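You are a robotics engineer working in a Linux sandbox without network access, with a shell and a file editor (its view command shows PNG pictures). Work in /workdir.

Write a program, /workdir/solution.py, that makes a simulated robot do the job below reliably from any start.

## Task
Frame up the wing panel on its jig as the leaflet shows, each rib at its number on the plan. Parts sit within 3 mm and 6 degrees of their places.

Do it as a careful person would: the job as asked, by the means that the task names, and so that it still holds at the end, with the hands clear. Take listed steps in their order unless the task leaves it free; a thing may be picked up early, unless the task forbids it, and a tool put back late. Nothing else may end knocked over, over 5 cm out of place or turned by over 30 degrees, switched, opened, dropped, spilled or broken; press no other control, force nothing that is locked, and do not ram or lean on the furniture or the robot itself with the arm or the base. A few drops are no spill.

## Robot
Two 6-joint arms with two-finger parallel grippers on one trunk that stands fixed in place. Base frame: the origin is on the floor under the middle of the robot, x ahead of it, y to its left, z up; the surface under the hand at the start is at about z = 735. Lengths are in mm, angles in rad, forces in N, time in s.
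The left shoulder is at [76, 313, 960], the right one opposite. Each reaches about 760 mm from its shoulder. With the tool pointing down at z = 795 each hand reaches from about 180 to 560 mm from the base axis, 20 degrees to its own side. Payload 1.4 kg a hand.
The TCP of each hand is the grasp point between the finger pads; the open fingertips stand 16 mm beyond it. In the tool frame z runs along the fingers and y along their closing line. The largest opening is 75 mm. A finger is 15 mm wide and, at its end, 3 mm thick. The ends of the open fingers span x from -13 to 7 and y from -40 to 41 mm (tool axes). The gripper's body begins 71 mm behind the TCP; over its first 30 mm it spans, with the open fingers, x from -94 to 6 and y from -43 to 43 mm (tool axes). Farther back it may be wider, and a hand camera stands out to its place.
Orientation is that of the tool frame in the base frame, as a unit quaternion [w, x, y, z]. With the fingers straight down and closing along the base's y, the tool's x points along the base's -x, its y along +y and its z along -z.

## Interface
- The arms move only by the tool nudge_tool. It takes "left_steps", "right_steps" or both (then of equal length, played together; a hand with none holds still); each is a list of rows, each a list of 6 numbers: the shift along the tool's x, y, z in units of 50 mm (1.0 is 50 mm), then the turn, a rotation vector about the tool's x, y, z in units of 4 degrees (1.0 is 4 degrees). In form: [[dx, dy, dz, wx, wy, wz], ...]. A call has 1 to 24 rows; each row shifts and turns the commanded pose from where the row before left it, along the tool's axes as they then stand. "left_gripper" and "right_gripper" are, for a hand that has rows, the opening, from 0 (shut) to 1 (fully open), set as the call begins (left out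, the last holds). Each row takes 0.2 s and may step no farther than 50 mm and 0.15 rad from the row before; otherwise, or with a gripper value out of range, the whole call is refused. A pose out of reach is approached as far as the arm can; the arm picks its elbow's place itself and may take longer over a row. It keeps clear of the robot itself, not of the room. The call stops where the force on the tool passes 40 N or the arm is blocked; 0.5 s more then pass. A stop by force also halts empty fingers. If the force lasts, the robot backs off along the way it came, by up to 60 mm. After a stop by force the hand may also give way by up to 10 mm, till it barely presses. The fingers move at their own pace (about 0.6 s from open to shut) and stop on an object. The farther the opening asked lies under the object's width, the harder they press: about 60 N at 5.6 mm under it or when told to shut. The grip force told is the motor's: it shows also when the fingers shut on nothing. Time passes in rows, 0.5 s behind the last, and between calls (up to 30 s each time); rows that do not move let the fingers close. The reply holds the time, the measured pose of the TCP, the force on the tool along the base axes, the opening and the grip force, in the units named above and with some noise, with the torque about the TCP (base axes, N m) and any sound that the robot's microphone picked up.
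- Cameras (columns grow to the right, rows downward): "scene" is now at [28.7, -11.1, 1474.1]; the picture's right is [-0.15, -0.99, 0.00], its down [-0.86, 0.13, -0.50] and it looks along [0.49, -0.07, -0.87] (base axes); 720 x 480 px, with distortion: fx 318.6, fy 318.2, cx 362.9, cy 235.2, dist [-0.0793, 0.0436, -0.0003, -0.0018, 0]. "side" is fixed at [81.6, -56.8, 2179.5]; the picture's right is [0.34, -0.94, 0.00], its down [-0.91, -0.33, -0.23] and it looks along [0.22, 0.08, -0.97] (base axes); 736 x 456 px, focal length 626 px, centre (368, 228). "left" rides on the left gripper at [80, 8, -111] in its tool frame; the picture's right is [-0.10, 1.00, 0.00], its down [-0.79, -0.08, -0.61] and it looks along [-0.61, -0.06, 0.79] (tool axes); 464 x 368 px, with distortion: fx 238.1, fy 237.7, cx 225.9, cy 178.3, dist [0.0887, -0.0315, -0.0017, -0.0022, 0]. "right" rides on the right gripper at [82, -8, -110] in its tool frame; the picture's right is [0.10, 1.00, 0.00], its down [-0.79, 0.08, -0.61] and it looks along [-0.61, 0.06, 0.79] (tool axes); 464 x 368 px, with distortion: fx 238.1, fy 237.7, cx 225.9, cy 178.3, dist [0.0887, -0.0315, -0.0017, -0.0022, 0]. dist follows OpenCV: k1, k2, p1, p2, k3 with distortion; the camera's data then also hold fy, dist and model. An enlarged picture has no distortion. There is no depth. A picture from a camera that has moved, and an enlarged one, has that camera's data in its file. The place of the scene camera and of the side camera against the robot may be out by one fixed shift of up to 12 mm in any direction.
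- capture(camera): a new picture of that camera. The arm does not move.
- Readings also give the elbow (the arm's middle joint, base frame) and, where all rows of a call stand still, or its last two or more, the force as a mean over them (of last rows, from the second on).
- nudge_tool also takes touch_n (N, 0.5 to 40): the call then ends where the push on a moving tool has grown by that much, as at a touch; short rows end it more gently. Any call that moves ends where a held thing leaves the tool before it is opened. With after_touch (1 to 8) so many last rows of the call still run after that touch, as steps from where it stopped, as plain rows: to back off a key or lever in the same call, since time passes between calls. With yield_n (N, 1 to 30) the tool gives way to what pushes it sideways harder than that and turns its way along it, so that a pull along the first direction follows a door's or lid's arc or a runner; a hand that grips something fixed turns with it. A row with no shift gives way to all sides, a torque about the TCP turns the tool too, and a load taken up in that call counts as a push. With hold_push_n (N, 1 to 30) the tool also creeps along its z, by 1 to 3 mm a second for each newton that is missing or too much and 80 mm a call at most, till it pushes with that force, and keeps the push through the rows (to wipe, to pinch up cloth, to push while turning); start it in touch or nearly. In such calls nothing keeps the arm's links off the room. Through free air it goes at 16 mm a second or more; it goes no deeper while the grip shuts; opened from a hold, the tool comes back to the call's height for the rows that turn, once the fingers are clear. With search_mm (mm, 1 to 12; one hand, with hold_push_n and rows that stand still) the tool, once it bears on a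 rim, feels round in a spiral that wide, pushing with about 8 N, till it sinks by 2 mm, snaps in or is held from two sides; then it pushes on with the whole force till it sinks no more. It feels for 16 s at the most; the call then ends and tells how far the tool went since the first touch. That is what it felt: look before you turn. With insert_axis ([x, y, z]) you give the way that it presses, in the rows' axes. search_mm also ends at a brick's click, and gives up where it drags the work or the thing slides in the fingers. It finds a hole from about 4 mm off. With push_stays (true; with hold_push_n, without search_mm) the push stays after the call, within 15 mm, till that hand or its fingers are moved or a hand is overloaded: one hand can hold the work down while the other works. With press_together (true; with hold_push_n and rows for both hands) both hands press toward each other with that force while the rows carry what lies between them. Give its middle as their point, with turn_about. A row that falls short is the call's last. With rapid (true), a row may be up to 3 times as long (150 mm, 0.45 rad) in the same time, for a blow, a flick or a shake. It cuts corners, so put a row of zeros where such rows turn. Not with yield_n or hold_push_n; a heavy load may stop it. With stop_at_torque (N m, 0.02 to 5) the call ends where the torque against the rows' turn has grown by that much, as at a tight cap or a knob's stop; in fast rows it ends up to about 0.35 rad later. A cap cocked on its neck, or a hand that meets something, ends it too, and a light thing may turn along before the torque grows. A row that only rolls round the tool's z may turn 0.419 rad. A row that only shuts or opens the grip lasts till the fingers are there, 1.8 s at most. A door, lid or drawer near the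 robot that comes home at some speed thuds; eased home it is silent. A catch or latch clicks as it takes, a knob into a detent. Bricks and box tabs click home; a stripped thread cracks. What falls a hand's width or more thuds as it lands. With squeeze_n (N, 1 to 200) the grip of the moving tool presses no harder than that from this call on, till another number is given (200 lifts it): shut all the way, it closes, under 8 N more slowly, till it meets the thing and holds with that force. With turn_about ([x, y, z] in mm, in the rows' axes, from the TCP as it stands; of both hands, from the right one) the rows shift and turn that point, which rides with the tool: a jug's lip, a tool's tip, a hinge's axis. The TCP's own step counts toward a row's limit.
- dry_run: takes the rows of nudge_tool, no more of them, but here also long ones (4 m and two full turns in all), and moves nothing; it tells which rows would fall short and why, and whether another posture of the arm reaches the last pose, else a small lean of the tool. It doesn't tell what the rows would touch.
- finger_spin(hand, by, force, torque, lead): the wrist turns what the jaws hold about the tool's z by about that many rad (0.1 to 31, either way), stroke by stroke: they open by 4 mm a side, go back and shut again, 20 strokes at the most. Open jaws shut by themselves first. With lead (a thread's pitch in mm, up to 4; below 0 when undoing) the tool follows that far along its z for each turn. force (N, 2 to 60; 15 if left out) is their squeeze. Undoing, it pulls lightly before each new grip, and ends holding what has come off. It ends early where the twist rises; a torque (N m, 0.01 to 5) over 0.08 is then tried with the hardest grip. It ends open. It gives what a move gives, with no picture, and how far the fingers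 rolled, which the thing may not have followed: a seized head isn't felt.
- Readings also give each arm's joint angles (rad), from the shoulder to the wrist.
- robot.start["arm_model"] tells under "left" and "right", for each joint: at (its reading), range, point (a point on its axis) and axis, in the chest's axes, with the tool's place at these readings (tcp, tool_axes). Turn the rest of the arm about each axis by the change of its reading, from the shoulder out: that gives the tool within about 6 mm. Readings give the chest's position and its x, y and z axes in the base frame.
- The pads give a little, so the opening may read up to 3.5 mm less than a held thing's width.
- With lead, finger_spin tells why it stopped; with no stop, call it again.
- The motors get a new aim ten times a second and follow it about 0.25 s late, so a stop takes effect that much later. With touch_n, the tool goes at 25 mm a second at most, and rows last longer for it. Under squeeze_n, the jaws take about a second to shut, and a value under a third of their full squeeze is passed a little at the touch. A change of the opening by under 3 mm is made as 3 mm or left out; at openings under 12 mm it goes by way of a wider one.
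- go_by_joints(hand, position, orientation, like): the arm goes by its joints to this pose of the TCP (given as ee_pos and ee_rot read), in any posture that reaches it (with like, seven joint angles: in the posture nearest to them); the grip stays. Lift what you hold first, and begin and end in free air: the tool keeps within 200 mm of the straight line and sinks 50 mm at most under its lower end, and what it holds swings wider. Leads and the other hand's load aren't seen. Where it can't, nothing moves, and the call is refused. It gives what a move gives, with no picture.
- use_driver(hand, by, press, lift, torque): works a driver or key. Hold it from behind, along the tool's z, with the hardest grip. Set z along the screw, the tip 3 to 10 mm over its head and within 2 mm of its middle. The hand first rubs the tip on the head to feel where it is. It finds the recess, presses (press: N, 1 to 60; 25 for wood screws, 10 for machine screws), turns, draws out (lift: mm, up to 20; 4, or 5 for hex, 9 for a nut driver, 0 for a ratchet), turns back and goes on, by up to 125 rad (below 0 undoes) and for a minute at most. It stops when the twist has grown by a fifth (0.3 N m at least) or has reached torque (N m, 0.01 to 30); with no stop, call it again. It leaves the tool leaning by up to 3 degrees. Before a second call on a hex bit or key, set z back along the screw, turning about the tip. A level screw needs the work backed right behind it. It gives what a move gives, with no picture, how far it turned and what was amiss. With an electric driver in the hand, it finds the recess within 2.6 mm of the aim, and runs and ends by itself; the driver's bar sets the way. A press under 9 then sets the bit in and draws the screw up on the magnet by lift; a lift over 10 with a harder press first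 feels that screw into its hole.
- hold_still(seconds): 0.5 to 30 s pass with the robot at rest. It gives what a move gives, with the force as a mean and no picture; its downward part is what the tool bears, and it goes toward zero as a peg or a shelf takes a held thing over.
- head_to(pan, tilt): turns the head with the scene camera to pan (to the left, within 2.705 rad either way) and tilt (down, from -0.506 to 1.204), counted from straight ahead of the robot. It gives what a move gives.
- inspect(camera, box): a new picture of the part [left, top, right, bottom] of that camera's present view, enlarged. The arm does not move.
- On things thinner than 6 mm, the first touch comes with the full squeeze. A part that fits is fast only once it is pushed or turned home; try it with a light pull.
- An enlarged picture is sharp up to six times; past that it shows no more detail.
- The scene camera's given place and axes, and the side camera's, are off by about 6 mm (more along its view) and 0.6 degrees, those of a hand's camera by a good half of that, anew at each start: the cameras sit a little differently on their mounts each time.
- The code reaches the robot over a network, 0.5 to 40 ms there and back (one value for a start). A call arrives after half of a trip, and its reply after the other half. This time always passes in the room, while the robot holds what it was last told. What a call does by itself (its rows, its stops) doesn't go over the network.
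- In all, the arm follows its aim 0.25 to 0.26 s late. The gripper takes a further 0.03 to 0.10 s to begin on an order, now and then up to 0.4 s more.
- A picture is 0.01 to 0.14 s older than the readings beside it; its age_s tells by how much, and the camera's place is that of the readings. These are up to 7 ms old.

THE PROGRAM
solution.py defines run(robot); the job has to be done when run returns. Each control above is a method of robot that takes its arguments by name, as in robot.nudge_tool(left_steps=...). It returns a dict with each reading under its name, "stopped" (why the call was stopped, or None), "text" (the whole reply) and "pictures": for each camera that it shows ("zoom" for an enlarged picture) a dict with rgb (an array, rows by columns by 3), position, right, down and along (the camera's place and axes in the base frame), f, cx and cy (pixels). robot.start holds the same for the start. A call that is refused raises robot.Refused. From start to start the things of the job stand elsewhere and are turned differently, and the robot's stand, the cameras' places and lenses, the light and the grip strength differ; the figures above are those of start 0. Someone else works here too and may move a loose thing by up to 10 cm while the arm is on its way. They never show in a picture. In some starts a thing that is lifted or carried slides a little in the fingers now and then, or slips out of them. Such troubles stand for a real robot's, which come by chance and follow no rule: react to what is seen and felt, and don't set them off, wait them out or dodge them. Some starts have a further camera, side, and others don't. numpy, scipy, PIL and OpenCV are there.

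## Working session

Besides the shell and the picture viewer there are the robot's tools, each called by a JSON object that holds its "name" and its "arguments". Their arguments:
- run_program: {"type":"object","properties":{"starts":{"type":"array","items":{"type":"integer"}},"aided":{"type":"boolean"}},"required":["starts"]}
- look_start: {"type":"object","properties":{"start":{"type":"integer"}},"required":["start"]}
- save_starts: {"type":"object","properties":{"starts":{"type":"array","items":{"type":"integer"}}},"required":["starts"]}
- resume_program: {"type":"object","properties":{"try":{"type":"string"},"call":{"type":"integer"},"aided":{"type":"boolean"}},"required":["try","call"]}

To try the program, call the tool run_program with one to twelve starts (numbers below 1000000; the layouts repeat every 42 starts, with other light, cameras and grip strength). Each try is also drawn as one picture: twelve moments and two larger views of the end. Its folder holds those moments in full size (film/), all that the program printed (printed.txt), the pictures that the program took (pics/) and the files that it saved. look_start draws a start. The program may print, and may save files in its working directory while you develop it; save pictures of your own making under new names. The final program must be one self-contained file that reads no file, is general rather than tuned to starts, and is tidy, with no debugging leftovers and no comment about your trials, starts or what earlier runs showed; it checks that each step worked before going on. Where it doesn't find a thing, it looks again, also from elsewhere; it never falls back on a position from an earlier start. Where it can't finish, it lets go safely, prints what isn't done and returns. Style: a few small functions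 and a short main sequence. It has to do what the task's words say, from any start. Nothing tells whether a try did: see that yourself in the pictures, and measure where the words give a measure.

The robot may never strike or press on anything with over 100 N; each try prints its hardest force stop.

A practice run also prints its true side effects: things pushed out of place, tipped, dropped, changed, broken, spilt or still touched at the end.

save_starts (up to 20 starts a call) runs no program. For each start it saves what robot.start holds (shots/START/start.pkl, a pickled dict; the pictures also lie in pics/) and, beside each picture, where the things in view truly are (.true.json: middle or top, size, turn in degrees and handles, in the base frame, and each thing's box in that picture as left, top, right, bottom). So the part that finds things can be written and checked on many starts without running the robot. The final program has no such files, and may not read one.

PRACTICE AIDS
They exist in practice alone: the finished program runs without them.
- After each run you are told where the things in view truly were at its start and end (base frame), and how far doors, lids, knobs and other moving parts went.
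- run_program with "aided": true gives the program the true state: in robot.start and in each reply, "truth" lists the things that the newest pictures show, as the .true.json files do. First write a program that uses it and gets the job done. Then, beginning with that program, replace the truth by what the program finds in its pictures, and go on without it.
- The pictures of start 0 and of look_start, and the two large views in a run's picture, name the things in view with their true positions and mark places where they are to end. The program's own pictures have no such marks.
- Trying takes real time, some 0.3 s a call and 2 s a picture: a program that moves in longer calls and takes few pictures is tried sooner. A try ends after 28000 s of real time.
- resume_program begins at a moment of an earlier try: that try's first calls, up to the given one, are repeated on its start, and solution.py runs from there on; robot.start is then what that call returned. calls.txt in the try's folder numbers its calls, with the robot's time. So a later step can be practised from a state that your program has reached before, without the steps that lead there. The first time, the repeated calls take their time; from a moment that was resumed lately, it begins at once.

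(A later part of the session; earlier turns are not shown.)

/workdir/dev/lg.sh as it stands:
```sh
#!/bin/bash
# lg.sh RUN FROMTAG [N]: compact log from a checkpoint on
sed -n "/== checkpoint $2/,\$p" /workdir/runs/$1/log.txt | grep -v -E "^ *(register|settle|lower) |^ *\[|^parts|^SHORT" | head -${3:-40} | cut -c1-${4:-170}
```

```bash
cd /workdir; ls; wc -l src/*; cat src/f_job.py
```

```text
dev
pics
runs
shots
solution.py
src
start0
      0 src/__pycache__
     51 src/a_geo.py
    177 src/b_shapes.py
    281 src/c_vision.py
    271 src/d_arm.py
    315 src/e_bench.py
    292 src/f_job.py
   1387 total
from e_bench import *
# ---------------------------------------------------------------- planning a move

RELAY_COST = 55


def grips(part, rough):
    """Ways to hold a part, as its pose in the tool's frame, each with a cost that grows with the tool's lean.

    Rough ones are only good for fetching it.
    """
    shifts, skews, pitches, rolls = (0,), (0,), (5, 15, 25, 33), (0,)
    if part.wedge and rough:
        shifts, rolls = (0, 45, -45, 90, -90, 135, -135), range(-21, 22, 3)
    elif part.long:
        shifts, rolls = (0, 45, -45, 90, -90), (0, 3, -3) if part.wedge else range(-36, 37, 3)
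    elif part.width < 10:
        rolls = range(-20, 21, 5)
    if rough and not part.long:
        skews, pitches = (0, 20, -20, 30, -30, 40, -40) if part.width > 10 else (0,), pitches + (42,)
    for shift, skew, yaw, pitch, roll in itertools.product(shifts, skews, (0, 180), pitches, rolls):
        tips = part.grasp + shift * X - (0.7 * part.width * abs(np.sin(roll * DEG)) + 3 * bool(skew)) * Z
        yield (abs(shift) / 4 + abs(skew) + (pitch - 5) / 2 + (9 if part.wedge else 3) * abs(roll),
               inv(tool_pose(tips, yaw + skew, pitch, roll) @ frame(-FINGERTIPS)))


def askew(part, grip):
    """Whether the fingers lean so much that they hold the wedge by its corners only."""
    return part.wedge and abs(grip[1, 2]) > np.sin(4.5 * DEG)


def gripped(part, grip):
    """The grip once the fingers have shut: they centre a part and square it."""
    pivot = carry(grip, (carry(inv(grip), FINGERTIPS)[0], *part.middle[1:]))
    turn = np.cross(grip[:3, 1], Y * np.sign(grip[1, 1]))
    turn = unit(turn) * np.arcsin(norm(turn)) * (not askew(part, grip))
    return frame(pivot * (1, 0, 1), turn) @ frame(-pivot) @ grip


def effort(arm, tool):
    """The cost of a tool pose: a stretched arm is less exact, and one that reaches across nears the trunk and the other arm."""
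    x, y, _ = carry(inv(arm.base), tool[:3, 3]) - arm.points[0]
    across, camera_inside = -arm.sign * y, -arm.sign * tool[1, 0] > 0.5
    return (0.7 * max(np.hypot(x, y) - 480, 0) + 0.1 * max(across - 313, 0)
            + 3 * max(np.arctan2(across, x) / DEG - 62, 0) + 10 * camera_inside)


def can_hold(bench, arm, grip, pose):
    """Whether the arm reaches a part at this pose with some room to spare, also for its camera, and can lift it."""
    tool = pose @ inv(grip)
    outward = unit((tool[:3, 3] - carry(arm.base, arm.points[0])) * (1, 1, 0))
    if any(arm.reach(frame(9 * outward + up * Z) @ tool) is None for up in (30, 0)):
        return False
    edges = np.concatenate([carry(at, shape.edges[:, :3]) for shape, at in bench.built() + bench.loose()])
    return norm(edges - (tool @ arm.mount)[:3, 3], axis=1).min() > 29


def viewpoint(helper, taken, points, yaws, backs):
    """A pose from which the free hand's camera sees one of these points, well clear of the room taken by the other hand."""
    hand = hand_shape(FULL_OPENING).corners
    for point, back, pitch, yaw in itertools.product(points, backs, (25, 32), yaws):
        goal = tool_pose((*point[:2], 70), -helper.sign * yaw)
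        goal = tool_pose(carry(goal, back * X), -helper.sign * yaw, pitch)
        apart = (helper.sign * carry(goal, hand)[:, 1]).min() - (helper.sign * taken[:, 1]).max()
        if apart > 35 and helper.reach(goal) is not None:
            return [goal]
    return []


def viewpoints(helper, part, grip):
    """Where the free hand looks at a part's place from: its side, and for a long one also its end."""
    taken = carry(part.place @ inv(grip), hand_shape(part.opening).corners)
    if not part.long:
        return viewpoint(helper, taken, [carry(part.place, part.grasp)], (80, 60), range(150, 331, 20))
    points = [carry(part.place, -helper.sign * out * X) for out in (160, 190, 220, 250)]
    return viewpoint(helper, taken, points, (15, 35), (40, 70, 100)) + viewpoint(helper, taken, points, (90, 75, 60), (40, 70))


def best_move(bench, part, start, goal, limit, whim):
    """The cheapest (cost, arm, grip) under a limit that takes a part from one pose to another.

    The cost is infinite if there is none. Whim blurs the costs, so that a new try goes another way.
    """
    final = goal is part.place
    moves = [(lean + 0.3 * effort(arm, start @ inv(grip)) + (1 if final else 0.3) * effort(arm, goal @ inv(grip))
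              + whim * RANDOM.random(), arm, grip) for lean, grip in grips(part, not final) for arm in bench.arms]
    for cost, arm, grip in sorted((move for move in moves if move[0] < limit), key=lambda move: move[0]):
        shut = gripped(part, grip)
        if can_hold(bench, arm, grip, start) and can_hold(bench, arm, shut, goal):
            if not final or len(viewpoints(arm.mate, part, shut)) > part.long:
                return cost, arm, grip
    return np.inf, None, None


def plan(bench, part, whim):
    """The arm, grip and goal of a part's next move: to its place, or to a stand from where it can be taken there."""
    best = *best_move(bench, part, part.pose, part.place, np.inf, whim), part.place
    if best[0] > RELAY_COST + 10:
        for count, stand in zip(range(40), part.lanes if part.long else bench.stands(part)):
            if count > 20 and best[1] is not None:
                break
            onward = RELAY_COST + best_move(bench, part, stand, part.place, best[0] - RELAY_COST, 0)[0]
            cost, arm, grip = best_move(bench, part, part.pose, stand, best[0] - onward, whim) if onward < best[0] else (np.inf,) * 3
            if cost + onward < best[0]:
                best = cost + onward, arm, grip, stand
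    if best[1] is None:
        raise Trouble(f"the {part.name} is out of reach")
    note('plan', part.name, best[0], best[1].side, deg(twist(inv(best[2]) @ DOWN)), deg(twist(best[3])))  #DEV
    return best[1:]


# ---------------------------------------------------------------- picking and placing


def pick(bench, part, arm, grip):
    """Looks at a part from just above it, takes it and lifts it."""
    def above(height):
        tool = part.pose @ inv(grip)
        return frame((height + max(part.shortfall(tool, part.opening) - 0.7, 0)) * Z) @ tool

    clear = part.height - part.grasp[2] + 12
    arm.travel(above(clear), opening=part.opening)
    arm.settle(above(clear))
    bench.locate(part, arm)
    arm.settle(above(clear), 3)
    arm.settle(above(0), 1.1)
    part.home = part.pose if part.home is None else part.home
    arm.held, arm.grip = part, gripped(part, inv(arm.pose()) @ part.pose)
    squeeze = 10 if askew(part, grip) else 200
    try:
        arm.fingers(0, squeeze)
    except Trouble:    # one finger may touch first, and hard enough to stop the arm
        arm.fingers(0, squeeze)
    note('  closed', arm.width, arm.reply[arm.side + '_finger_force'], deg(twist(inv(grip) @ inv(arm.pose()) @ part.pose)))  #DEV
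    if not arm.holds():
        raise Trouble(f"the {part.name} is not between the fingers")
    arm.grip = gripped(part, inv(arm.pose()) @ part.pose)
    arm.lift(25)
    arm.local = np.eye(4)


def set_down(bench, part, arm, stand):
    """Stands a held part somewhere else than in its place."""
    tool = stand @ inv(arm.grip)
    hover = frame((8 + part.shortfall(tool, part.opening)) * Z) @ tool
    arm.travel(frame(15 * Z) @ hover)
    with suppress(Trouble):
        bench.bearings(arm)
    arm.settle(hover, tolerance=3)
    arm.lower(hover, 10)
    part.pose = stand
    arm.let_go()


def insert(bench, part, arm, posts, first):
    """Lines a held part up just above its place and lowers it. Returns the drop that the fingers leave it."""
    def above(height):
        return frame(height * Z) @ part.place @ inv(arm.grip)

    hover = max(part.entry + 2.5, part.shortfall(above(0), arm.width) + 1.5)
    if first:
        arm.travel(above(hover + 16))
    arm.settle(above(hover + (12 if first else 4)), 2.5)
    bench.sight(part, arm, posts, *(([3, 1, 3, 6 if part.long else 2, 2, 1], 1) if first else ([1, 1, 1, 2, 1, 0.5],)))
    drop = part.shortfall(above(0), arm.width)
    hover = max(part.entry + 2.5, drop + 1.5)
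    arm.settle(above(hover), 0.6)
    arm.lower(above(hover), hover - drop + (4 if drop < 3 else 1))
    bench.sight(part, arm, posts, [1.5, 1, 2, 1.5, 1.5, 0.5])
    aside, height = part.off(part.pose, frame(drop * Z) @ part.place)
    note('  down off', aside, height, 'rest', drop)  #DEV
    if aside > (1.3 if drop > 5 else 2.5) or height > 3.5:
        raise Trouble(f"the {part.name} has not gone in")
    return drop


def place(bench, part, arm):
    """Puts a held part in its place, lets go once it is down, and checks how it sits."""
    posts = viewpoints(arm.mate, part, arm.grip) or [arm.mate.pose()]
    for tries_left in range(8, -1, -1):
        try:
            drop = insert(bench, part, arm, posts, first=not over_jig(arm.pose()) or tries_left % 4 == 0)
            break
        except Trouble as trouble:
            note('  RETRY', trouble)  #DEV
            if not tries_left or not arm.holds():
                raise
            arm.lift(part.entry + 3)
    arm.let_go()
    bench.sight(part, arm, posts, [1, 1, 1 + drop, 1.5, 1, 0.5])
    part.done = max(part.off(part.pose, part.place)) < 2.5
    note('PLACED', part.name, part.done, *part.off(part.pose, part.place))  #DEV


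def move(bench, part, whim):
    """Takes a part to its place, or to a stand on the way there."""
    if part.pose is None:
        bench.sweep(part)
    arm, grip, goal = plan(bench, part, whim)
    arm.mate.park(400, 130)
    arm.local = np.eye(4)
    pick(bench, part, arm, grip)
    if goal is part.place:
        place(bench, part, arm)
    else:
        set_down(bench, part, arm, goal)


def spare_stand(bench, part, arm):
    """Where a held part can wait: on the plan, on free mat, where it was taken from, or else on its place."""
    stands = part.lanes if part.long else itertools.islice(bench.stands(part), 30)
    return next((stand for stand in (*stands, part.home) if can_hold(bench, arm, arm.grip, stand)), part.place)


def empty_hands(bench):
    """Puts down whatever a hand still holds after a step that did not work."""
    for arm in bench.arms:
        arm.restart()
        if arm.holds():
            with suppress(Trouble):
                arm.lift(25)
                set_down(bench, arm.held, arm, spare_stand(bench, arm.held, arm))
        if arm.holds():
            with suppress(Trouble):
                arm.go(frame((MAT_Z - carry(arm.pose(), FINGERTIPS)[2]) * Z) @ arm.pose(), step=5, touch_n=15)
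            arm.held.pose = arm.pose() @ arm.grip
        if arm.held:
            arm.let_go()


def build(bench, part):
    """Tries till a part is in its place; after any trouble it starts over with empty hands and a new look."""
    troubles, unsure = 0, part.pose is None
    for _ in range(7):
        try:
            if unsure:
                empty_hands(bench)
                bench.survey()
            unsure = False
            move(bench, part, whim=6 * troubles)
        except (Trouble, bench.robot.Refused) as trouble:
            print(f"{part.name}: {trouble}")
            troubles, unsure = troubles + 1, True
        if part.done:
            return
    raise Trouble(f"the {part.name} is not in its place")


def prepare(bench):
    """Finds the things on the bench, if need be with the head turned otherwise, and calibrates the arms."""
    for pan in (0.0, 0.1, -0.1, 0.5, -0.5):
        try:
            bench.robot.head_to(pan=pan, tilt=1.05)
            bench.survey()
            for arm in bench.arms:
                bench.calibrate(arm)
            return
        except Trouble as trouble:
            print(trouble)
    raise Trouble("the bench is not as the leaflet shows")


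def withdraw(bench):
    """Leaves both hands empty and clear of the work."""
    with suppress(Trouble, bench.robot.Refused):
        empty_hands(bench)
    for arm in bench.arms:
        with suppress(Trouble, bench.robot.Refused):
            arm.park()


def run(robot):
    robot = spy(robot)  #DEV
    bench = Bench(robot)
    finish(bench, True)  #DEV
def finish(bench, fresh=False):  #DEV
    robot = bench.robot  #DEV
    try:
        if not fresh: raise StopIteration  #DEV
        prepare(bench)
        raise StopIteration  #DEV
    except StopIteration:  #DEV
      try:  #DEV
        for part in bench.parts:
            if part.done: continue  #DEV
            checkpoint(bench, part.name)  #DEV
            build(bench, part)
      except (Trouble, robot.Refused) as trouble: print(trouble)  #DEV
    except (Trouble, robot.Refused) as trouble:
        print(trouble)
    withdraw(bench)
    print("Not done:", ", ".join(part.name for part in bench.parts if not part.done) or "nothing")wc: src/__pycache__: Is a directory
```

```bash
cd /workdir; cat src/e_bench.py
```

```text
from d_arm import *
# ---------------------------------------------------------------- the kit and the bench

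CALIBRATION_POSES = [((-20, 100, 130), 0, 0, 0), ((-20, 120, 60), -70, 15, 0), ((0, 150, 60), 10, 25, 0),
                     ((-50, 40, 70), -20, 0, 15), ((10, 10, 60), -45, 25, -15), ((-40, 150, 70), 40, -10, 0),
                     ((-60, 60, 50), -100, 10, 0)]


class Part:
    """A part that is long along its own x and is taken by its two sides.

    place: where it belongs. grasp: where the fingertips go, in its own frame. entry: how far above its place
    it first meets something. opening: of the fingers around it. floor: how low the fingertips may go at its place.
    lanes: where on the plan a long part can wait. pose: where it was last seen. home: where it was first taken from.
    """

    def __init__(self, name, shape, place, grasp, entry, opening=24.0, floor=0.0, lanes=()):
        self.name, self.shape, self.place, self.grasp = name, shape, place, np.array(grasp, float)
        self.entry, self.opening, self.floor, self.lanes = entry, opening, floor, lanes
        self.pose, self.home, self.done = None, None, False
        low, high = shape.corners.min(0), shape.corners.max(0)
        (self.length, self.width, self.height), self.middle = high - low, (low + high) / 2
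        self.foot = shape.corners[shape.corners[:, 2] < 0.1]
        self.long, self.reversible, self.wedge = self.length > 300, name == "top spar", name == "trailing edge"

    def shortfall(self, tool, width):
        """How far above this pose the tool has to stay to keep its fingertips off what lies under this part."""
        floor = self.floor if over_jig(tool) else MAT_Z
        return max(floor - carry(tool, fingertip_shape(width).corners)[:, 2].min(), 0)

    def off(self, pose, goal):
        """The largest distance of its foot from the goal: sideways, and in height."""
        error = carry(pose, self.foot) - carry(goal, self.foot)
        return np.abs(error[:, :2]).max(), np.abs(error[:, 2]).max()

    def stretch(self, pose, start, end):
        """Its corners, with the ends cut off at these places along it."""
        return carry(pose, np.clip(self.shape.corners, (start, -np.inf, -np.inf), (end, np.inf, np.inf)))


def kit():
    """The parts in the leaflet's order."""
    def spanwise(x, y, yaw, z=0.0, slope=0.0):
        return frame((x, y, z), yaw * DEG * Z) @ frame(turn=slope * Y)

    return [
        Part("leading edge", strip_shape(192.2, 4.5, 0.049, (9.3, 17.45), (6.7, 12.6)),
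             spanwise(leading(6) - 4.5, 5.8, -87.18), (0, 0, 3), 12.4, 37, lanes=[spanwise(-15, 0, -90)]),
        Part("trailing edge", strip_shape(193.06, 10.94, -0.105, (7.15, 2), (7.15, 2)),
             spanwise(trailing(6) + 10.95, 5.3, -96.03), (0, 0, -2), 7, 35,
             lanes=[spanwise(-6.5, 32.5, -90, 6.6, 0.0343)]),
        Part("spar web", web_shape(), spanwise(SPAR_X, 9.9, -90), (-14, 0, 4), 12.4, lanes=[spanwise(-6.5, 7, -90)]),
        *(Part(f"rib W{k + 1}", rib_shape(k), frame((SPAR_X, station(k), 0)), (14, 0, rib_height(k) - 9), web_height(station(k)))
          for k in range(9)),
        Part("top spar", Shape().plate(box(-3, 3, 0, 6, 0.75), 0, -186, 186, SPRUCE),
             spanwise(SPAR_X, 10, -90, web_height(10), 0.0202), (-21, 0, 0.5), 6, 26),
        Part("tip block", tip_shape(), frame((-17.6, -173.5, 0)), (0, -23.5, 7.5), 17.5, FULL_OPENING, floor=17)]


def over_jig(pose):
    return (np.abs(pose[:2, 3]) < (107, 235)).all()


def greenness(view):
    toned = tones(cv2.blur(view.rgb, (3, 3)))
    return ((toned[..., 2] > 0.22) & (toned[..., 2] + toned[..., 1] > 0.05)).astype(np.uint8)


def mat_outline(view):
    """The outline in the picture of the largest green surface."""
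    green = cv2.morphologyEx(greenness(view), cv2.MORPH_OPEN, np.ones((3, 3), np.uint8))
    joined = cv2.morphologyEx(green, cv2.MORPH_CLOSE, np.ones((15, 15), np.uint8))
    hulls = [cv2.convexHull(c)[:, 0] for c in cv2.findContours(joined, cv2.RETR_EXTERNAL, cv2.CHAIN_APPROX_SIMPLE)[0]]
    if not hulls or max(map(cv2.contourArea, hulls)) < 0.05 * green.size:
        raise Trouble("the green mat is not in view")
    return max(hulls, key=cv2.contourArea)


def mat_mask(view):
    return cv2.erode(cv2.fillPoly(np.zeros(view.size[::-1], np.uint8), [mat_outline(view)], 1), np.ones((3, 3), np.uint8))


def mat_shape(view):
    outline = cv2.approxPolyDP(mat_outline(view), 2, True)[:, 0]
    return Shape().plate(view.on_plane(outline, MAT_Z)[:, :2], 2, MAT_Z - 2, MAT_Z - 0.5, MAT)


def patches(view, known):
    """Outlines of the bright things that lie on the mat and are none of the known ones, the largest first."""
    mat = mat_mask(view) > cv2.dilate((render(view, known) >= 0).astype(np.uint8), np.ones((3, 3), np.uint8))
    toned = tones(view.rgb)
    light, warm, green = np.moveaxis(toned - np.median(toned[mat & (toned[..., 2] > 0.22)], 0), -1, 0)
    bright = mat & (green < -0.22) & (warm + np.maximum(light, 0) > 0.56)
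    outlines = cv2.findContours(bright.astype(np.uint8), cv2.RETR_EXTERNAL, cv2.CHAIN_APPROX_NONE)[0]
    return sorted((o[:, 0].astype(np.float32) for o in outlines if len(o) > 50), key=cv2.contourArea, reverse=True)


def lie(view, outline, height):
    """The length of an outline on the plane at this height, and its two poses there."""
    middle, sides, turn = cv2.minAreaRect(view.on_plane(outline, height)[:, :2].astype(np.float32))
    turn += 90 * (sides[1] > sides[0])
    return max(sides), [frame((*middle, height), (turn + flip) * DEG * Z) for flip in (0, 180)]


class Bench:
    """What is known of the jig, the parts and the two arms, in the jig's frame."""

    def __init__(self, robot):
        self.robot, self.jig, self.parts = robot, jig_shape(), kit()
        self.arms = left, right = Arm(robot, "left"), Arm(robot, "right")
        left.mate, right.mate = right, left
        self.eye = left.base = right.base = frame(-JIG_TOP * Z)    # eye: what corrects the head camera's told pose
        self.head, self.mat, self.known = np.eye(4), None, False

    def built(self):
        """The jig and the parts that are in place."""
        return [(self.jig, np.eye(4))] + [(p.shape, p.pose) for p in self.parts if p.done]

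    def around(self, but=None):
        """The mat and the loose parts."""
        return [(self.mat, np.eye(4))] + self.loose(but)

    def loose(self, but=None):
        return [(p.shape, p.pose) for p in self.parts if not p.done and p.pose is not None and p is not but]

    def hands(self):
        return [(hand_shape(arm.width), arm.pose()) for arm in self.arms]

    def head_view(self, points=None):
        picture = enlarged(self.robot, "scene", self.eye @ self.head, points)
        self.head = camera_pose(picture)
        view = View(picture, self.eye @ self.head)
        view.hands = self.hands()
        return view

    def survey(self):
        """Finds the jig and the loose parts with the head's camera."""
        for arm in self.arms:
            arm.park()
        whole = self.head_view()
        view = self.head_view(padded(whole.on_plane(mat_outline(whole), MAT_Z), 20))
        self.mat = mat_shape(view)
        self.find_jig(view)
        view.pose = self.eye @ self.head
        self.mat = mat_shape(view)
        low, high = self.mat.corners.min(0), self.mat.corners.max(0)
        tiles = [self.head_view(padded(low + (high - low) * (x, y, 1), 130))
                 for x in (0.25, 0.8) for y in (0.125, 0.375, 0.625, 0.875)]
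        self.confirm_parts(tiles)
        self.find_parts(view, tiles)

    def find_jig(self, overview):
        """Moves the frame of all that is known to where the jig now stands."""
        outlines = patches(overview, [])
        if not outlines:
            raise Trouble("nothing is seen on the mat")
        view = self.head_view(padded(overview.on_plane(outlines[0], 0), 15))
        view.hands = []
        spread = [6, 6, 0.01, 0.01, 0.01, 1.5] if self.known else [6, 6, 12, 1, 1, 1.5]
        guesses = [pose @ frame(turn=np.pi / 2 * Z) for pose in lie(overview, outlines[0], 0)[1]] + [np.eye(4)] * self.known
        fits = [track([view], moved(guess, self.built()), [(self.mat, frame(-30 * Z))], guess, spread, 0.2) for guess in guesses]
        fit, guess = max(zip(fits, guesses), key=lambda pair: pair[0].support)
        note('jig', [f.support for f in fits], twist(fit.move @ guess), fit=fit)  #DEV
        if fit.support < 0.4:
            raise Trouble("the jig is not found")
        change = inv(fit.move @ guess)
        level = frame(turn=np.arctan2(change[1, 0], change[0, 0]) * Z)
        level[:3, 3] = carry(change, view.pose[:3, 3]) - carry(level, view.pose[:3, 3])
        self.eye, self.known = change @ self.eye, True
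        for arm in self.arms:
            arm.base = level @ arm.base
        for part in self.parts:
            part.home = part.home if part.home is None else level @ part.home

    def confirm_parts(self, views):
        """Keeps the loose parts that lie about where they were last seen or where they belong, and forgets the others."""
        for part in self.parts:
            if not part.done and part.pose is not None:
                others, poses = self.built() + self.around(part), (part.pose, part.place)
                fits = [Fit(views, [(part.shape, pose)], others, pose @ frame(part.middle), [3, 3, 2, 2, 1, 1]) for pose in poses]
                fit, pose = max(zip(fits, poses), key=lambda pair: pair[0].support)
                note('confirm', part.name, [f.support for f in fits], deg(twist(fit.move @ pose)), fit=fit)  #DEV
                part.pose = fit.move @ pose if fit.support > (0.55 if over_jig(pose) else 0.75) else None

    def find_parts(self, overview, views):
        """Tries each missing part on each outline of about its length, and pairs them off by how well they fit."""
        wanted, outlines = [p for p in self.parts if p.pose is None], patches(overview, self.built() + self.loose())
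        support, poses, others = np.zeros((len(wanted), len(outlines))), {}, self.built() + self.around()
        for (i, part), (j, outline) in itertools.product(enumerate(wanted), enumerate(outlines)):
            for rest in (MAT_Z, RAIL_Z)[:1 + part.long]:
                length, guesses = lie(overview, outline, rest + part.height / 2)
                guesses = [guess for guess in guesses if not part.reversible or guess[:3, 0] @ part.place[:3, 0] > 0]
                for guess in guesses if -9 < length - part.length < 18 else []:
                    pose = guess @ frame(-part.middle)
                    fit = Fit(views, [(part.shape, pose)], others, guess, [4, 4, 0.7, 0.2, 0.2, 400 / part.length])
                    if fit.support > support[i, j]:
                        support[i, j], poses[i, j] = fit.support, fit.move @ pose
        note('parts\n', support)  #DEV
        for i, j in zip(*linear_sum_assignment(-support)):
            if support[i, j] > 0.7:
                wanted[i].pose = poses[i, j]
                note(wanted[i].name, support[i, j], deg(twist(poses[i, j])))  #DEV

    def stands(self, part):
        """Poses on free mat for a short part, with room for the fingers; those between the arms come first."""
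        for arm in self.arms:
            if not arm.held:
                arm.park()
        view = self.head_view(self.mat.corners)
        low, high = self.mat.corners.min(0) - 10, self.mat.corners.max(0) + 10
        spots = np.dstack(np.mgrid[low[0]:high[0]:2, low[1]:high[1]:2, MAT_Z:MAT_Z + 1][..., 0])
        green, mat = (cv2.remap(mask, view.project(spots).astype(np.float32), None, cv2.INTER_NEAREST)
                      for mask in (greenness(view), mat_mask(view)))
        free, inside = (2 * cv2.distanceTransform(mask, cv2.DIST_L2, 5) for mask in (green | (1 - cv2.erode(mat, None)), mat))
        spare = np.minimum(free - part.opening / 2 - 4, inside - part.width / 2 - 10)
        spare = cv2.erode(spare, np.ones((1, int(part.length - part.width) // 2)))
        between = carry(self.arms[0].base, (300, 0, JIG_TOP))
        cost = np.where(spare > 0, norm(spots - between, axis=2) - 25 * np.minimum(spare, 8), np.inf)
        while cost.min() < np.inf:
            spot = spots[np.unravel_index(cost.argmin(), cost.shape)]
            cost[norm(spots - spot, axis=2) < 50] = np.inf
            for yaw in (90, -90):
                yield frame(spot, yaw * DEG * Z) @ frame(-part.middle * (1, 1, 0))

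    def hand_view(self, arm, points, things, others, shift, turn):
        """A hand's view of these points. It and that hand's pose are corrected by things whose places are known."""
        view = arm.look(points)
        view.hands = self.hands()
        fit = track([view], things, others, view.pose, [shift] * 3 + [turn] * 3, 0.55)
        note('   register', fit.support, fit.count, deg(twist(inv(view.pose) @ inv(fit.move) @ view.pose)), fit=fit)  #DEV
        seen, reckoned = inv(fit.move) @ view.pose, inv(arm.local) @ view.pose
        if fit.support < 0.4 or norm(gap(reckoned, seen)[:3]) > 7 * shift:
            raise Trouble(f"the {arm.side} hand does not see what it should")
        view.pose, arm.local = seen, seen @ inv(reckoned)
        view.hands = self.hands()
        return view

    def calibrate(self, arm):
        """Learns where the fingertips and the hand's camera truly are, from views of the jig."""
        sightings, base, background = [], arm.base, [(self.mat, np.eye(4))]
        for (x, y, z), yaw, pitch, roll in CALIBRATION_POSES:
            goal = tool_pose((x, arm.sign * y, z), arm.sign * yaw, pitch, arm.sign * roll)
            if arm.reach(goal) is None:
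                continue
            arm.go(goal, opening=FULL_OPENING)
            arm.settle(goal)
            if not sightings:
                arm.find_fingertips(self.built() + background)
                mount = arm.mount
            view = self.hand_view(arm, None, self.built(), background, *((12, 3) if len(sightings) < 2 else (4, 1)))
            sightings.append((arm.q, view.pose))
            arm.calibrate(sightings, base, mount)
        arm.park()

    def bearings(self, arm):
        """A hand's whole view, corrected by the jig and the loose parts."""
        held = [(arm.held.shape, arm.pose() @ arm.grip)] if arm.held else []
        return self.hand_view(arm, None, self.built() + self.loose(arm.held), [(self.mat, np.eye(4))] + held, 3, 0.6)

    def sweep(self, part):
        """Looks over the mat with the hands' cameras for a part that the head does not see."""
        for arm in self.arms:
            for x, y, pitch in ((-120, 320, 5), (0, 320, 25), (0, 30, 25), (-120, 30, 5)):
                goal = tool_pose((x, arm.sign * y, 150), pitch=pitch)
                if part.pose is None and arm.reach(goal) is not None:
                    with suppress(Trouble):
                        arm.travel(goal, opening=FULL_OPENING)
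                        view = self.bearings(arm)
                        self.find_parts(view, [view])
            arm.park()
        if part.pose is None:
            raise Trouble(f"the {part.name} is not found")

    def locate(self, part, arm):
        """Measures a loose part from the hand above it."""
        view = self.bearings(arm)
        pivot = part.pose @ frame(part.grasp)
        fit = track([view], [(part.shape, part.pose)], self.built() + self.around(part), pivot, [2, 2, 0.3, 0.2, 0.1, 1])
        note('  locate', fit.support, fit.count, deg(twist(inv(pivot) @ fit.move @ pivot)), 'doubt', deg(fit.doubt), fit=fit)  #DEV
        if fit.support < 0.6:
            raise Trouble(f"the {part.name} is not where it was")
        part.pose = fit.move @ part.pose

    def close_up(self, hand, part, pose, start, end):
        """A hand's view of a stretch of a part and of its place."""
        points = padded(np.r_[part.stretch(pose, start, end), part.stretch(part.place, start, end)], 20)
        return self.hand_view(hand, points, self.built(), self.around(part) + [(part.shape, pose)], 2.5, 0.5)

    def sight(self, part, arm, viewpoints, spread, enough=0.6):
        """Measures a part over the jig from the hand that brought it, and from the other one at its viewpoints."""
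        def expected():
            return arm.pose() @ arm.grip if arm.held else part.pose

        helper = arm.mate
        tips, camera = carry(inv(expected()), [arm.pose()[:3, 3], (arm.pose() @ arm.mount)[:3, 3]])[:, 0]
        views = [self.close_up(arm, part, expected(), *sorted((tips, camera)))]
        pose = expected()
        for viewpoint in sorted(viewpoints, key=lambda viewpoint: norm(viewpoint - helper.pose())):
            if norm(viewpoint - helper.pose()) > 15:
                with suppress(Trouble):
                    helper.travel(viewpoint, opening=FULL_OPENING)
            along = np.clip(carry(inv(pose), viewpoint[:3, 3])[0], -130, 130) if part.long else part.middle[0]
            views.append(self.close_up(helper, part, pose, along - 80, along + 80))
            views[-1].pose = pose @ inv(expected()) @ views[-1].pose    # the holding arm creeps meanwhile
        pivot = pose @ frame((tips, *part.middle[1:]))
        fit = track(views, [(part.shape, pose)], self.built() + self.around(part), pivot, spread, enough)
        note('  sight', part.name, fit.support, fit.count, 'moved', deg(twist(inv(pivot) @ fit.move @ pivot)), 'doubt', deg(fit.doubt), fit=fit)  #DEV
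        if fit.support < 0.47:
            raise Trouble(f"the {part.name} is not where it should be")
        part.pose = fit.move @ pose
        if arm.held:
            arm.grip = arm.grip @ inv(pose) @ part.pose
        note('  at', deg(gap(part.place, part.pose)), truth=True)  #DEV
```

```bash
cd /workdir; cat src/d_arm.py; cat dev/mk.sh
```

```text
from c_vision import *
# ---------------------------------------------------------------- the arms

JOINTS = [0, 1, 3, 4, 5, 6]
FRICTION = np.array([6, 18, 12, 11, 12, 9]) * 1e-3   # how far each joint trails its command
UPHILL = np.array([0, 16, 5, -2, 0, 0]) * 1e-3       # and how much farther where it lifts the outstretched arm
ROW_UNIT = np.repeat((50, 4 * DEG), 3)
ROW_GRAIN = np.repeat((0.1, 0.01 * DEG), 3)          # the robot rounds each row to this
JIG_TOP, FULL_OPENING = 763.0, 75.0
FINGERTIPS = np.array([1.5, 0, 16])
TRAVEL_Z = 85.0
DOWN = frame(turn=np.pi * Y)


class Trouble(Exception):
    """A step did not work."""


def tool_pose(position, yaw=0.0, pitch=0.0, roll=0.0):
    """Fingers down, the camera behind them when facing yaw; with pitch they point ahead, with roll to the right."""
    return frame(position, yaw * DEG * Z) @ frame(turn=-roll * DEG * X) @ frame(turn=-pitch * DEG * Y) @ DOWN


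class Arm:
    """One arm. Poses are true ones in the jig's frame; q is what the joints read."""

    def __init__(self, robot, side):
        self.robot, self.side, self.sign = robot, side, 1 if side == "left" else -1
        model, chest = robot.start["arm_model"][side], np.array(robot.start["chest position"])
        self.at, self.range = (np.array(model[k])[JOINTS] for k in ("at", "range"))
        self.range[2, 0] = 0.55    # a straighter elbow swings the tool about and makes friction read as force
        self.points, self.axes = np.array(model["point"])[JOINTS] + chest, unit(np.array(model["axis"])[JOINTS])
        self.home = from_axes(model["tcp"] + chest, model["tool_axes"])
        self.base, self.errors, self.local = np.eye(4), np.zeros(12), np.eye(4)
        self.mate, self.held, self.grip = None, None, np.eye(4)
        self.way, self.ahead, self.runs = np.ones(6), FRICTION, 0
        self.read(robot.start)
        self.aim = self.q
        self.command = self.chain(self.q)[0]
        self.mount = inv(self.command) @ camera_pose(robot.start["pictures"][side])

    def read(self, reply):
        """Takes the joint readings, sharpened by the reading of the tool's pose."""
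        told = frame(reply[self.side + "_ee_pos"], Rotation.from_quat(np.roll(reply[self.side + "_ee_rot"], -1)).as_rotvec())
        q, weight = np.array(reply[self.side + "_joint angles"])[JOINTS], np.repeat((0.01, 1), 3)
        pose, points, axes = self.chain(q)
        slope = np.c_[np.cross(axes, pose[:3, 3] - points), axes] * weight
        self.q = q + np.linalg.solve(slope @ slope.T + np.eye(6), slope @ (gap(pose, told) * weight))
        self.told, self.width, self.reply = told, reply[self.side + "_width"], reply

    def take_in(self, reply):
        self.read(reply)
        self.mate.read(reply)

    def within_range(self, q, margin):
        return np.clip(q, self.range[:, 0] + margin, self.range[:, 1] - margin)

    def chain(self, q):
        """The tool's pose as the robot reckons it, and the points and axes of the joints."""
        pose, points, axes = np.eye(4), np.zeros((6, 3)), np.zeros((6, 3))
        for j in range(6):
            points[j], axes[j] = carry(pose, self.points[j]), pose[:3, :3] @ self.axes[j]
            link = frame(turn=self.axes[j] * (q[j] - self.at[j]))
            link[:3, 3] = self.points[j] - link[:3, :3] @ self.points[j]
            pose = pose @ link
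        return pose @ self.home, points, axes

    def true_angles(self, q, errors):
        """Each joint has an offset, and the shoulder and elbow sag with the arm's reach."""
        sag = np.array([0, np.sin(q[1]), np.sin(q[1] + q[2] - 0.24), 0, 0, 0])
        return q + errors[:6] + errors[6:] * sag

    def pose(self, q=None):
        return self.local @ self.base @ self.chain(self.true_angles(self.q if q is None else q, self.errors))[0]

    def solve(self, goal, q, margin=0.04):
        """Joint readings for a pose, starting from q, and how far they miss it (mm)."""
        weight = np.array([1, 1, 1, 150, 150, 150])
        goal = inv(self.local @ self.base) @ goal
        last = np.inf
        for _ in range(60):
            pose, points, axes = self.chain(self.true_angles(q, self.errors))
            miss = gap(pose, goal) * weight
            if norm(miss) < 0.01 or abs(last - norm(miss)) < 0.003 * norm(miss):
                break
            last = norm(miss)
            slope = np.c_[np.cross(axes, pose[:3, 3] - points), axes].T * weight[:, None]
            step = np.linalg.solve(slope.T @ slope + np.eye(6) * 5 * last, slope.T @ miss)
            q = self.within_range(q + step / max(1, 2 * np.abs(step).max()), margin)
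        return q, norm(miss)

    def reach(self, goal):
        """Joint readings for a pose, or None where it is out of reach."""
        x, y, _ = carry(inv(self.base), goal[:3, 3]) - self.points[0]
        if norm(carry(inv(self.base) @ goal, (-44, 0, -240))[:2] - self.points[0, :2]) > 590:
            return None
        roll = self.yaw(goal) - np.arctan2(y, x)
        guess = np.array([-self.sign * np.arctan2(y, x), 0.8, 1.4, 0.9, 1.57, self.sign * np.clip(roll, -2, 2)])
        q, miss = self.solve(goal, guess, margin=0.1)
        return q if miss < 0.2 else None

    def yaw(self, pose):
        """The turn of the tool about the vertical, on the branch that the wrist can reach."""
        turn = (pose @ DOWN)[:2, :2]
        x, y, _ = carry(inv(self.base), pose[:3, 3]) - self.points[0]
        outward = np.arctan2(y, x)
        return outward + (np.arctan2(turn[1, 0] - turn[0, 1], np.trace(turn)) - outward + np.pi) % (2 * np.pi) - np.pi

    def send(self, path, opening=None, **options):
        """Commands these joint angles, row by row. Raises Trouble when the arm was stopped."""
        poses = []
        for q in self.within_range(path, 0.005):
            before = poses[-1] if poses else self.command
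            step = gap(before, self.chain(q)[0])
            count = int(max(norm(step[:3]) / 42, norm(step[3:]) / 0.13)) + 1
            poses += [self.chain(self.aim + (q - self.aim) * (k + 1) / count)[0] for k in range(count)]
            self.aim = q
        if opening is not None:
            options[self.side + "_gripper"] = float(np.clip(opening / FULL_OPENING, 0, 1))
        for first in range(0, len(poses), 24):
            rows = []
            for pose in poses[first:first + 24]:
                row = np.round(twist(inv(self.command) @ pose) / ROW_GRAIN) * ROW_GRAIN
                rows.append((row / ROW_UNIT).tolist())
                self.command = self.command @ frame(row[:3], row[3:])
            self.take_in(self.robot.nudge_tool(**{self.side + "_steps": rows}, **options))
            why = self.reply["stopped"] or "out of reach" in self.reply["text"] and "fell short"
            if why:
                note('SHORT', [line for line in self.reply['text'].split('\n') if 'reach' in line or 'stop' in line].__repr__())  #DEV
                self.restart()
                self.mate.restart()
                raise Trouble(f"the {self.side} arm {why}")

    def restart(self):
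        """After a move that was cut short, makes the place where the arm stands its command."""
        here = {key: self.reply[f"{self.side}_{name}"]
                for key, name in (("position", "ee_pos"), ("orientation", "ee_rot"), ("like", "joint angles"))}
        self.aim, self.command, self.runs = self.q, self.told, 0
        with suppress(self.robot.Refused):
            self.take_in(self.robot.go_by_joints(hand=self.side, **here))

    def line(self, start, goal, q, step=30.0):
        """Joint readings along the straight way between two poses."""
        ends = []
        for pose in (start, goal):
            yaw = self.yaw(pose)
            ends.append(np.r_[twist(pose @ DOWN @ frame(turn=-yaw * Z)), yaw])
        change = ends[1] - ends[0]
        count, path = int(max(norm(change[:3]) / step, norm(change[3:]) / 0.11)) + 1, []
        for k in range(count):
            at = ends[0] + change * (k + 1) / count
            q = self.solve(frame(at[:3], at[3:6]) @ frame(turn=at[6] * Z) @ DOWN, q)[0]
            path.append(q)
        return path

    def lead(self, path):
        """Commands that make the joints follow a path in spite of their friction."""
        commands, before, ahead = [], self.q, self.aim - self.q
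        for q in path:
            ahead = np.clip(ahead + 8 * (q - before), -FRICTION, FRICTION)
            commands.append(q + ahead)
            before = q
        return commands

    def go(self, *goals, step=30.0, **options):
        """Moves in straight lines through the poses."""
        path, start = [self.q], self.pose()
        if norm(gap(start, goals[-1])[:3]) > 60:
            self.runs = 0
        for goal in goals:
            path += self.line(start, goal, path[-1], step)
            start = goal
        commands = self.lead(path[1:])
        self.send(commands + commands[-1:] * 2, **options)

    def travel(self, goal, opening=None):
        """Goes up, across and down to a pose."""
        start = self.pose()
        height = max(TRAVEL_Z, min(start[2, 3], goal[2, 3]))
        self.go(*(frame(max(height - p[2, 3], 0) * Z) @ p for p in (start, goal)), goal, opening=opening)

    def park(self, out=460.0, up=240.0):
        """Goes aside, clear of the mat."""
        self.travel(self.base @ tool_pose((250, self.sign * out, JIG_TOP + up), self.sign * 20))
        self.local = np.eye(4)

    def settle(self, goal, tolerance=np.inf):
        """Comes to a nearby pose with a slow run-up from above, so that every joint stops on a known side of its play.

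        The joints stick and slip, so it tries again till the fingertips, or the foot of what they hold, are close enough.
        """
        q, miss = self.solve(goal, self.q)
        if miss > 1:
            raise Trouble(f"the {self.side} arm cannot reach that pose")
        descent, way = self.solve(frame(-2 * Z) @ goal, q)[0] - q, np.ones(6)
        way[1:4] = np.sign(descent + 1e-9)[1:4]
        if not self.runs or (way != self.way).any():
            self.way, self.ahead, self.runs = way, way * FRICTION, 0
        stroke = way * np.maximum(1.6 * FRICTION, 8 * way * descent)
        run_up = [stroke + 2 * way * FRICTION] * 2 + [stroke * left for left in np.r_[np.linspace(1, 0, 9), 0]]
        points, weight = (carry(self.grip, self.held.foot), (1, 1, 0.3)) if self.held else ([FINGERTIPS], (0.7, 0.7, 1))
        for attempt in range(16):
            self.send(q + self.ahead - run_up)
            self.runs += 1
            self.ahead = np.clip(self.ahead + max(0.8 / self.runs, 0.25) * (q - self.q), -3 * FRICTION, 3 * FRICTION)
            error = norm((carry(self.pose(), points) - carry(goal, points)) * weight, axis=1).max()
            if error < tolerance * (1 + attempt / 16):
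                break
        note('      settle', attempt + 1, error, deg(gap(goal, self.pose())))  #DEV
        if error > 2 * tolerance + 2.5:
            raise Trouble(f"the {self.side} arm does not come to its pose")

    def lower(self, start, depth):
        """Goes straight down from the pose it has settled at, but not on against a catch: that would lever things aside."""
        ahead = self.aim - self.q
        path = self.line(start, frame(-depth * Z) @ start, self.q, step=2.5)
        for stage in np.array_split(path, (len(path) + 2) // 3):
            self.send(stage + ahead)
            note('      lower', deg(gap(self.pose(stage[-1]), self.pose())), self.reply[self.side + '_contact_force'])  #DEV
            if gap(self.pose(stage[-1]), self.pose())[2] > 3.5:
                return

    def lift(self, height):
        """Goes straight up. The joints first take up their play, lest the tool veers and drags what it touches."""
        path = [self.q] + self.line(self.pose(), frame(height * Z) @ self.pose(), self.q, step=3.5)
        ahead = np.clip(self.aim - self.q, -FRICTION, FRICTION)
        ahead[1:4] = (np.sign(path[1] - path[0]) * (FRICTION + UPHILL * np.sin(self.q[1])))[1:4]
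        self.send([q + ahead for q in path[:1] + path + path[-1:]])

    def fingers(self, opening, squeeze=200):
        self.send([self.aim] * (4 if squeeze == 200 else 8), opening, squeeze_n=squeeze)

    def holds(self):
        """Whether the part that it took is still between the fingers."""
        return self.held is not None and 0.7 * self.held.width - 1.5 < self.width < 1.2 * self.held.width + 6

    def let_go(self):
        self.fingers(self.held.opening)
        self.held = None
        self.lift(25)

    def look(self, points=None):
        """A view of these points from the hand's camera."""
        return View(enlarged(self.robot, self.side, self.pose() @ self.mount, points), self.pose() @ self.mount)

    def find_fingertips(self, background):
        """Corrects the camera's place on the hand by where it sees the open fingertips."""
        tips = fingertip_shape(self.width)
        view = self.look(padded(carry(self.pose(), tips.corners), 12))
        fit = Fit([view], [(tips, self.pose())], background, self.pose(), [4, 3, 4, 0.05, 0.05, 0.05])
        note('fingertips', fit.support, twist(inv(self.pose()) @ fit.move @ self.pose()), fit=fit)  #DEV
        if fit.support < 0.5:
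            raise Trouble(f"the {self.side} fingertips are not seen")
        self.mount = inv(fit.move @ self.pose()) @ view.pose

    def calibrate(self, sightings, base, mount):
        """Fits the joints' errors, the base's place and the camera's turn to (q, camera pose) pairs."""
        self.local = np.eye(4)
        spread = np.r_[[0.06] * 6, [0.02] * 6, 8, 8, 4, 0.002, 0.002, 0.015, 0.008, 0.008, 0.008]

        def adopt(state):
            x = state * spread
            turn = frame(FINGERTIPS, x[18:]) @ frame(-FINGERTIPS)
            self.errors, self.base, self.mount = x[:12], frame(x[12:15], x[15:18]) @ base, turn @ mount
            misses = [gap(self.pose(q) @ self.mount, seen) * (1, 1, 1, 200, 200, 200) for q, seen in sightings]
            return np.r_[np.ravel(misses), state]

        left = adopt(least_squares(adopt, np.zeros(len(spread)), loss="soft_l1", f_scale=2.0).x)
        if len(sightings) > 5: note('calibrated', self.errors * 1000, left[-9:], '\n', left[:-21].reshape(-1, 6))  #DEV


#!/bin/bash
# makes solution.py one file from src/, with the log lines kept (dev) or dropped (final)
cd /workdir
python3 - "$@" <<'P'
import sys,glob,re
mode=sys.argv[1] if len(sys.argv)>1 else 'dev'
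out=''
for f in sorted(glob.glob('src/[a-z]_*.py')):
    for l in open(f):
        if re.match(r'from [a-z]_\w+ import \*',l): continue
        if '#DEV' in l and mode=='final': continue
        out+=l
if mode!='final': out="import sys; sys.path.insert(0,'/workdir/dev')\n"+out
if mode=='resume': out+="\n\ndef run(robot):\n    finish(resume(robot,'/workdir/runs/%s/dbg/%s.pkl'))\n"%(sys.argv[2],sys.argv[3])
if mode=='extra': out+='\n\n'+open(sys.argv[2]).read()
if mode=='final': open('solution.py','w').write(out)
else:
    open('dev/whole.py','w').write(out)
    open('solution.py','w').write("import os; os.environ['DEVRUN']='1'\nimport sys; sys.path.insert(0,'/workdir/dev')\nimport shutil; shutil.copy('/workdir/dev/whole.py','whole_copy.txt')\nfrom whole import run\n# %d\n"%(hash(out)%100000))
P
```

```bash
cd /workdir; dev/lg.sh 056_start144 "top spar" 80 2>&1 | cut -c1-260 | head -120
```

```text
== checkpoint top spar calls 572 robot time 1340.8 real 2000 cpu 112
plan top spar 0.00 right [-21.1    0.    16.57   7.85  -0.   179.84] [-34.5   10.    15.05   0.91   0.91 -90.  ] 
  locate 0.91 90 [-0.   -0.32  0.01  0.01  0.    0.06] doubt [2.   0.09 0.3  0.2  0.1  0.08] [f195]
  closed 5.00 55.80 [ 0.38 -0.35  0.3   0.07  0.19  0.32] 
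  sight top spar 0.73 131 moved [0.5  0.19 0.54 0.67 0.08 0.16] doubt [0.13 0.05 0.24 0.97 0.1  0.03] [f199]
  at [ 0.3  -1.94 21.76  0.25 -0.64  0.4 ] true [-35.   9.  39. -90.   1.]
  sight top spar 0.56 116 moved [ 0.19  0.13  0.71 -1.6  -0.14 -0.03] doubt [0.21 0.04 0.27 0.83 0.13 0.03] [f203]
  at [ 0.65  1.28  1.24 -0.32  1.45 -0.01] true [-34.  12.  18. -90.   1.]
  down off 1.30 2.34 rest 0 
  sight top spar 0.59 171 moved [-0.64  0.16 -0.86  1.01  0.12 -0.1 ] doubt [0.19 0.05 0.24 0.98 0.11 0.02] [f207]
  at [ 0.81  1.94  0.34 -0.2   0.45 -0.13] true [-34.  12.  18. -90.   1.]
PLACED top spar True 1.96 1.00 
== checkpoint tip block calls 602 robot time 1407.0 real 2117 cpu 121
plan tip block 127.81 right [   8.31  -18.7    17.39  -54.24  -14.53 -141.3 ] [-162.91 -287.29  -16.      0.      0.     90.01] 
  locate 0.87 256 [ 0.02  0.01  0.01 -0.05  0.01  0.07] doubt [0.26 0.2  0.14 0.15 0.08 0.18] [f209]
  closed 44.60 53.10 [ 0.45 -0.5  -0.35  0.18 -0.19  0.3 ] 
plan tip block 0.00 right [  0.1  -23.5   23.57   0.    -5.     0.  ] [ -17.6 -173.5    0.     0.     0.     0. ] 
   WIDE 0.48 0.71 [  5.2   -7.09 -11.92   0.76   0.4   -0.6 ] 
  locate 0.88 251 [-0.02  0.01 -0.09  0.09 -0.02 -0.14] doubt [0.08 0.05 0.16 0.19 0.09 0.13] [f212]
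  closed 45.70 55.00 [-0.12 -0.41  0.72 -0.03 -0.4   0.1 ] 
  sight tip block 0.85 310 moved [ 0.84 -0.18 -0.43  0.19  0.33 -0.37] doubt [0.04 0.04 0.06 0.18 0.05 0.09] [f215]
  at [ 2.81  1.05 33.02  0.83  0.56 -0.06] true [ -16. -196.   38.  -90.    1.]
  sight tip block 0.86 304 moved [-0.11 -0.04  0.39 -0.29  0.18  0.09] doubt [0.04 0.04 0.03 0.11 0.05 0.11] [f218]
  at [ 0.9  -0.18 10.12  0.1  -0.19  0.13] true [ -17. -197.   16.  -90.    0.]
  down off 1.01 0.41 rest 10.34 
  sight tip block 0.89 331 moved [ -1.31   0.06 -10.43  -0.09   0.33   0.16] doubt [0.04 0.03 0.03 0.12 0.06 0.08] [f221]
  at [-0.48 -0.12 -0.35  0.01  0.14  0.29] true [ -19. -197.    6.  -90.    0.]
PLACED tip block True 0.48 0.47 
PRINT Not done: nothing
```

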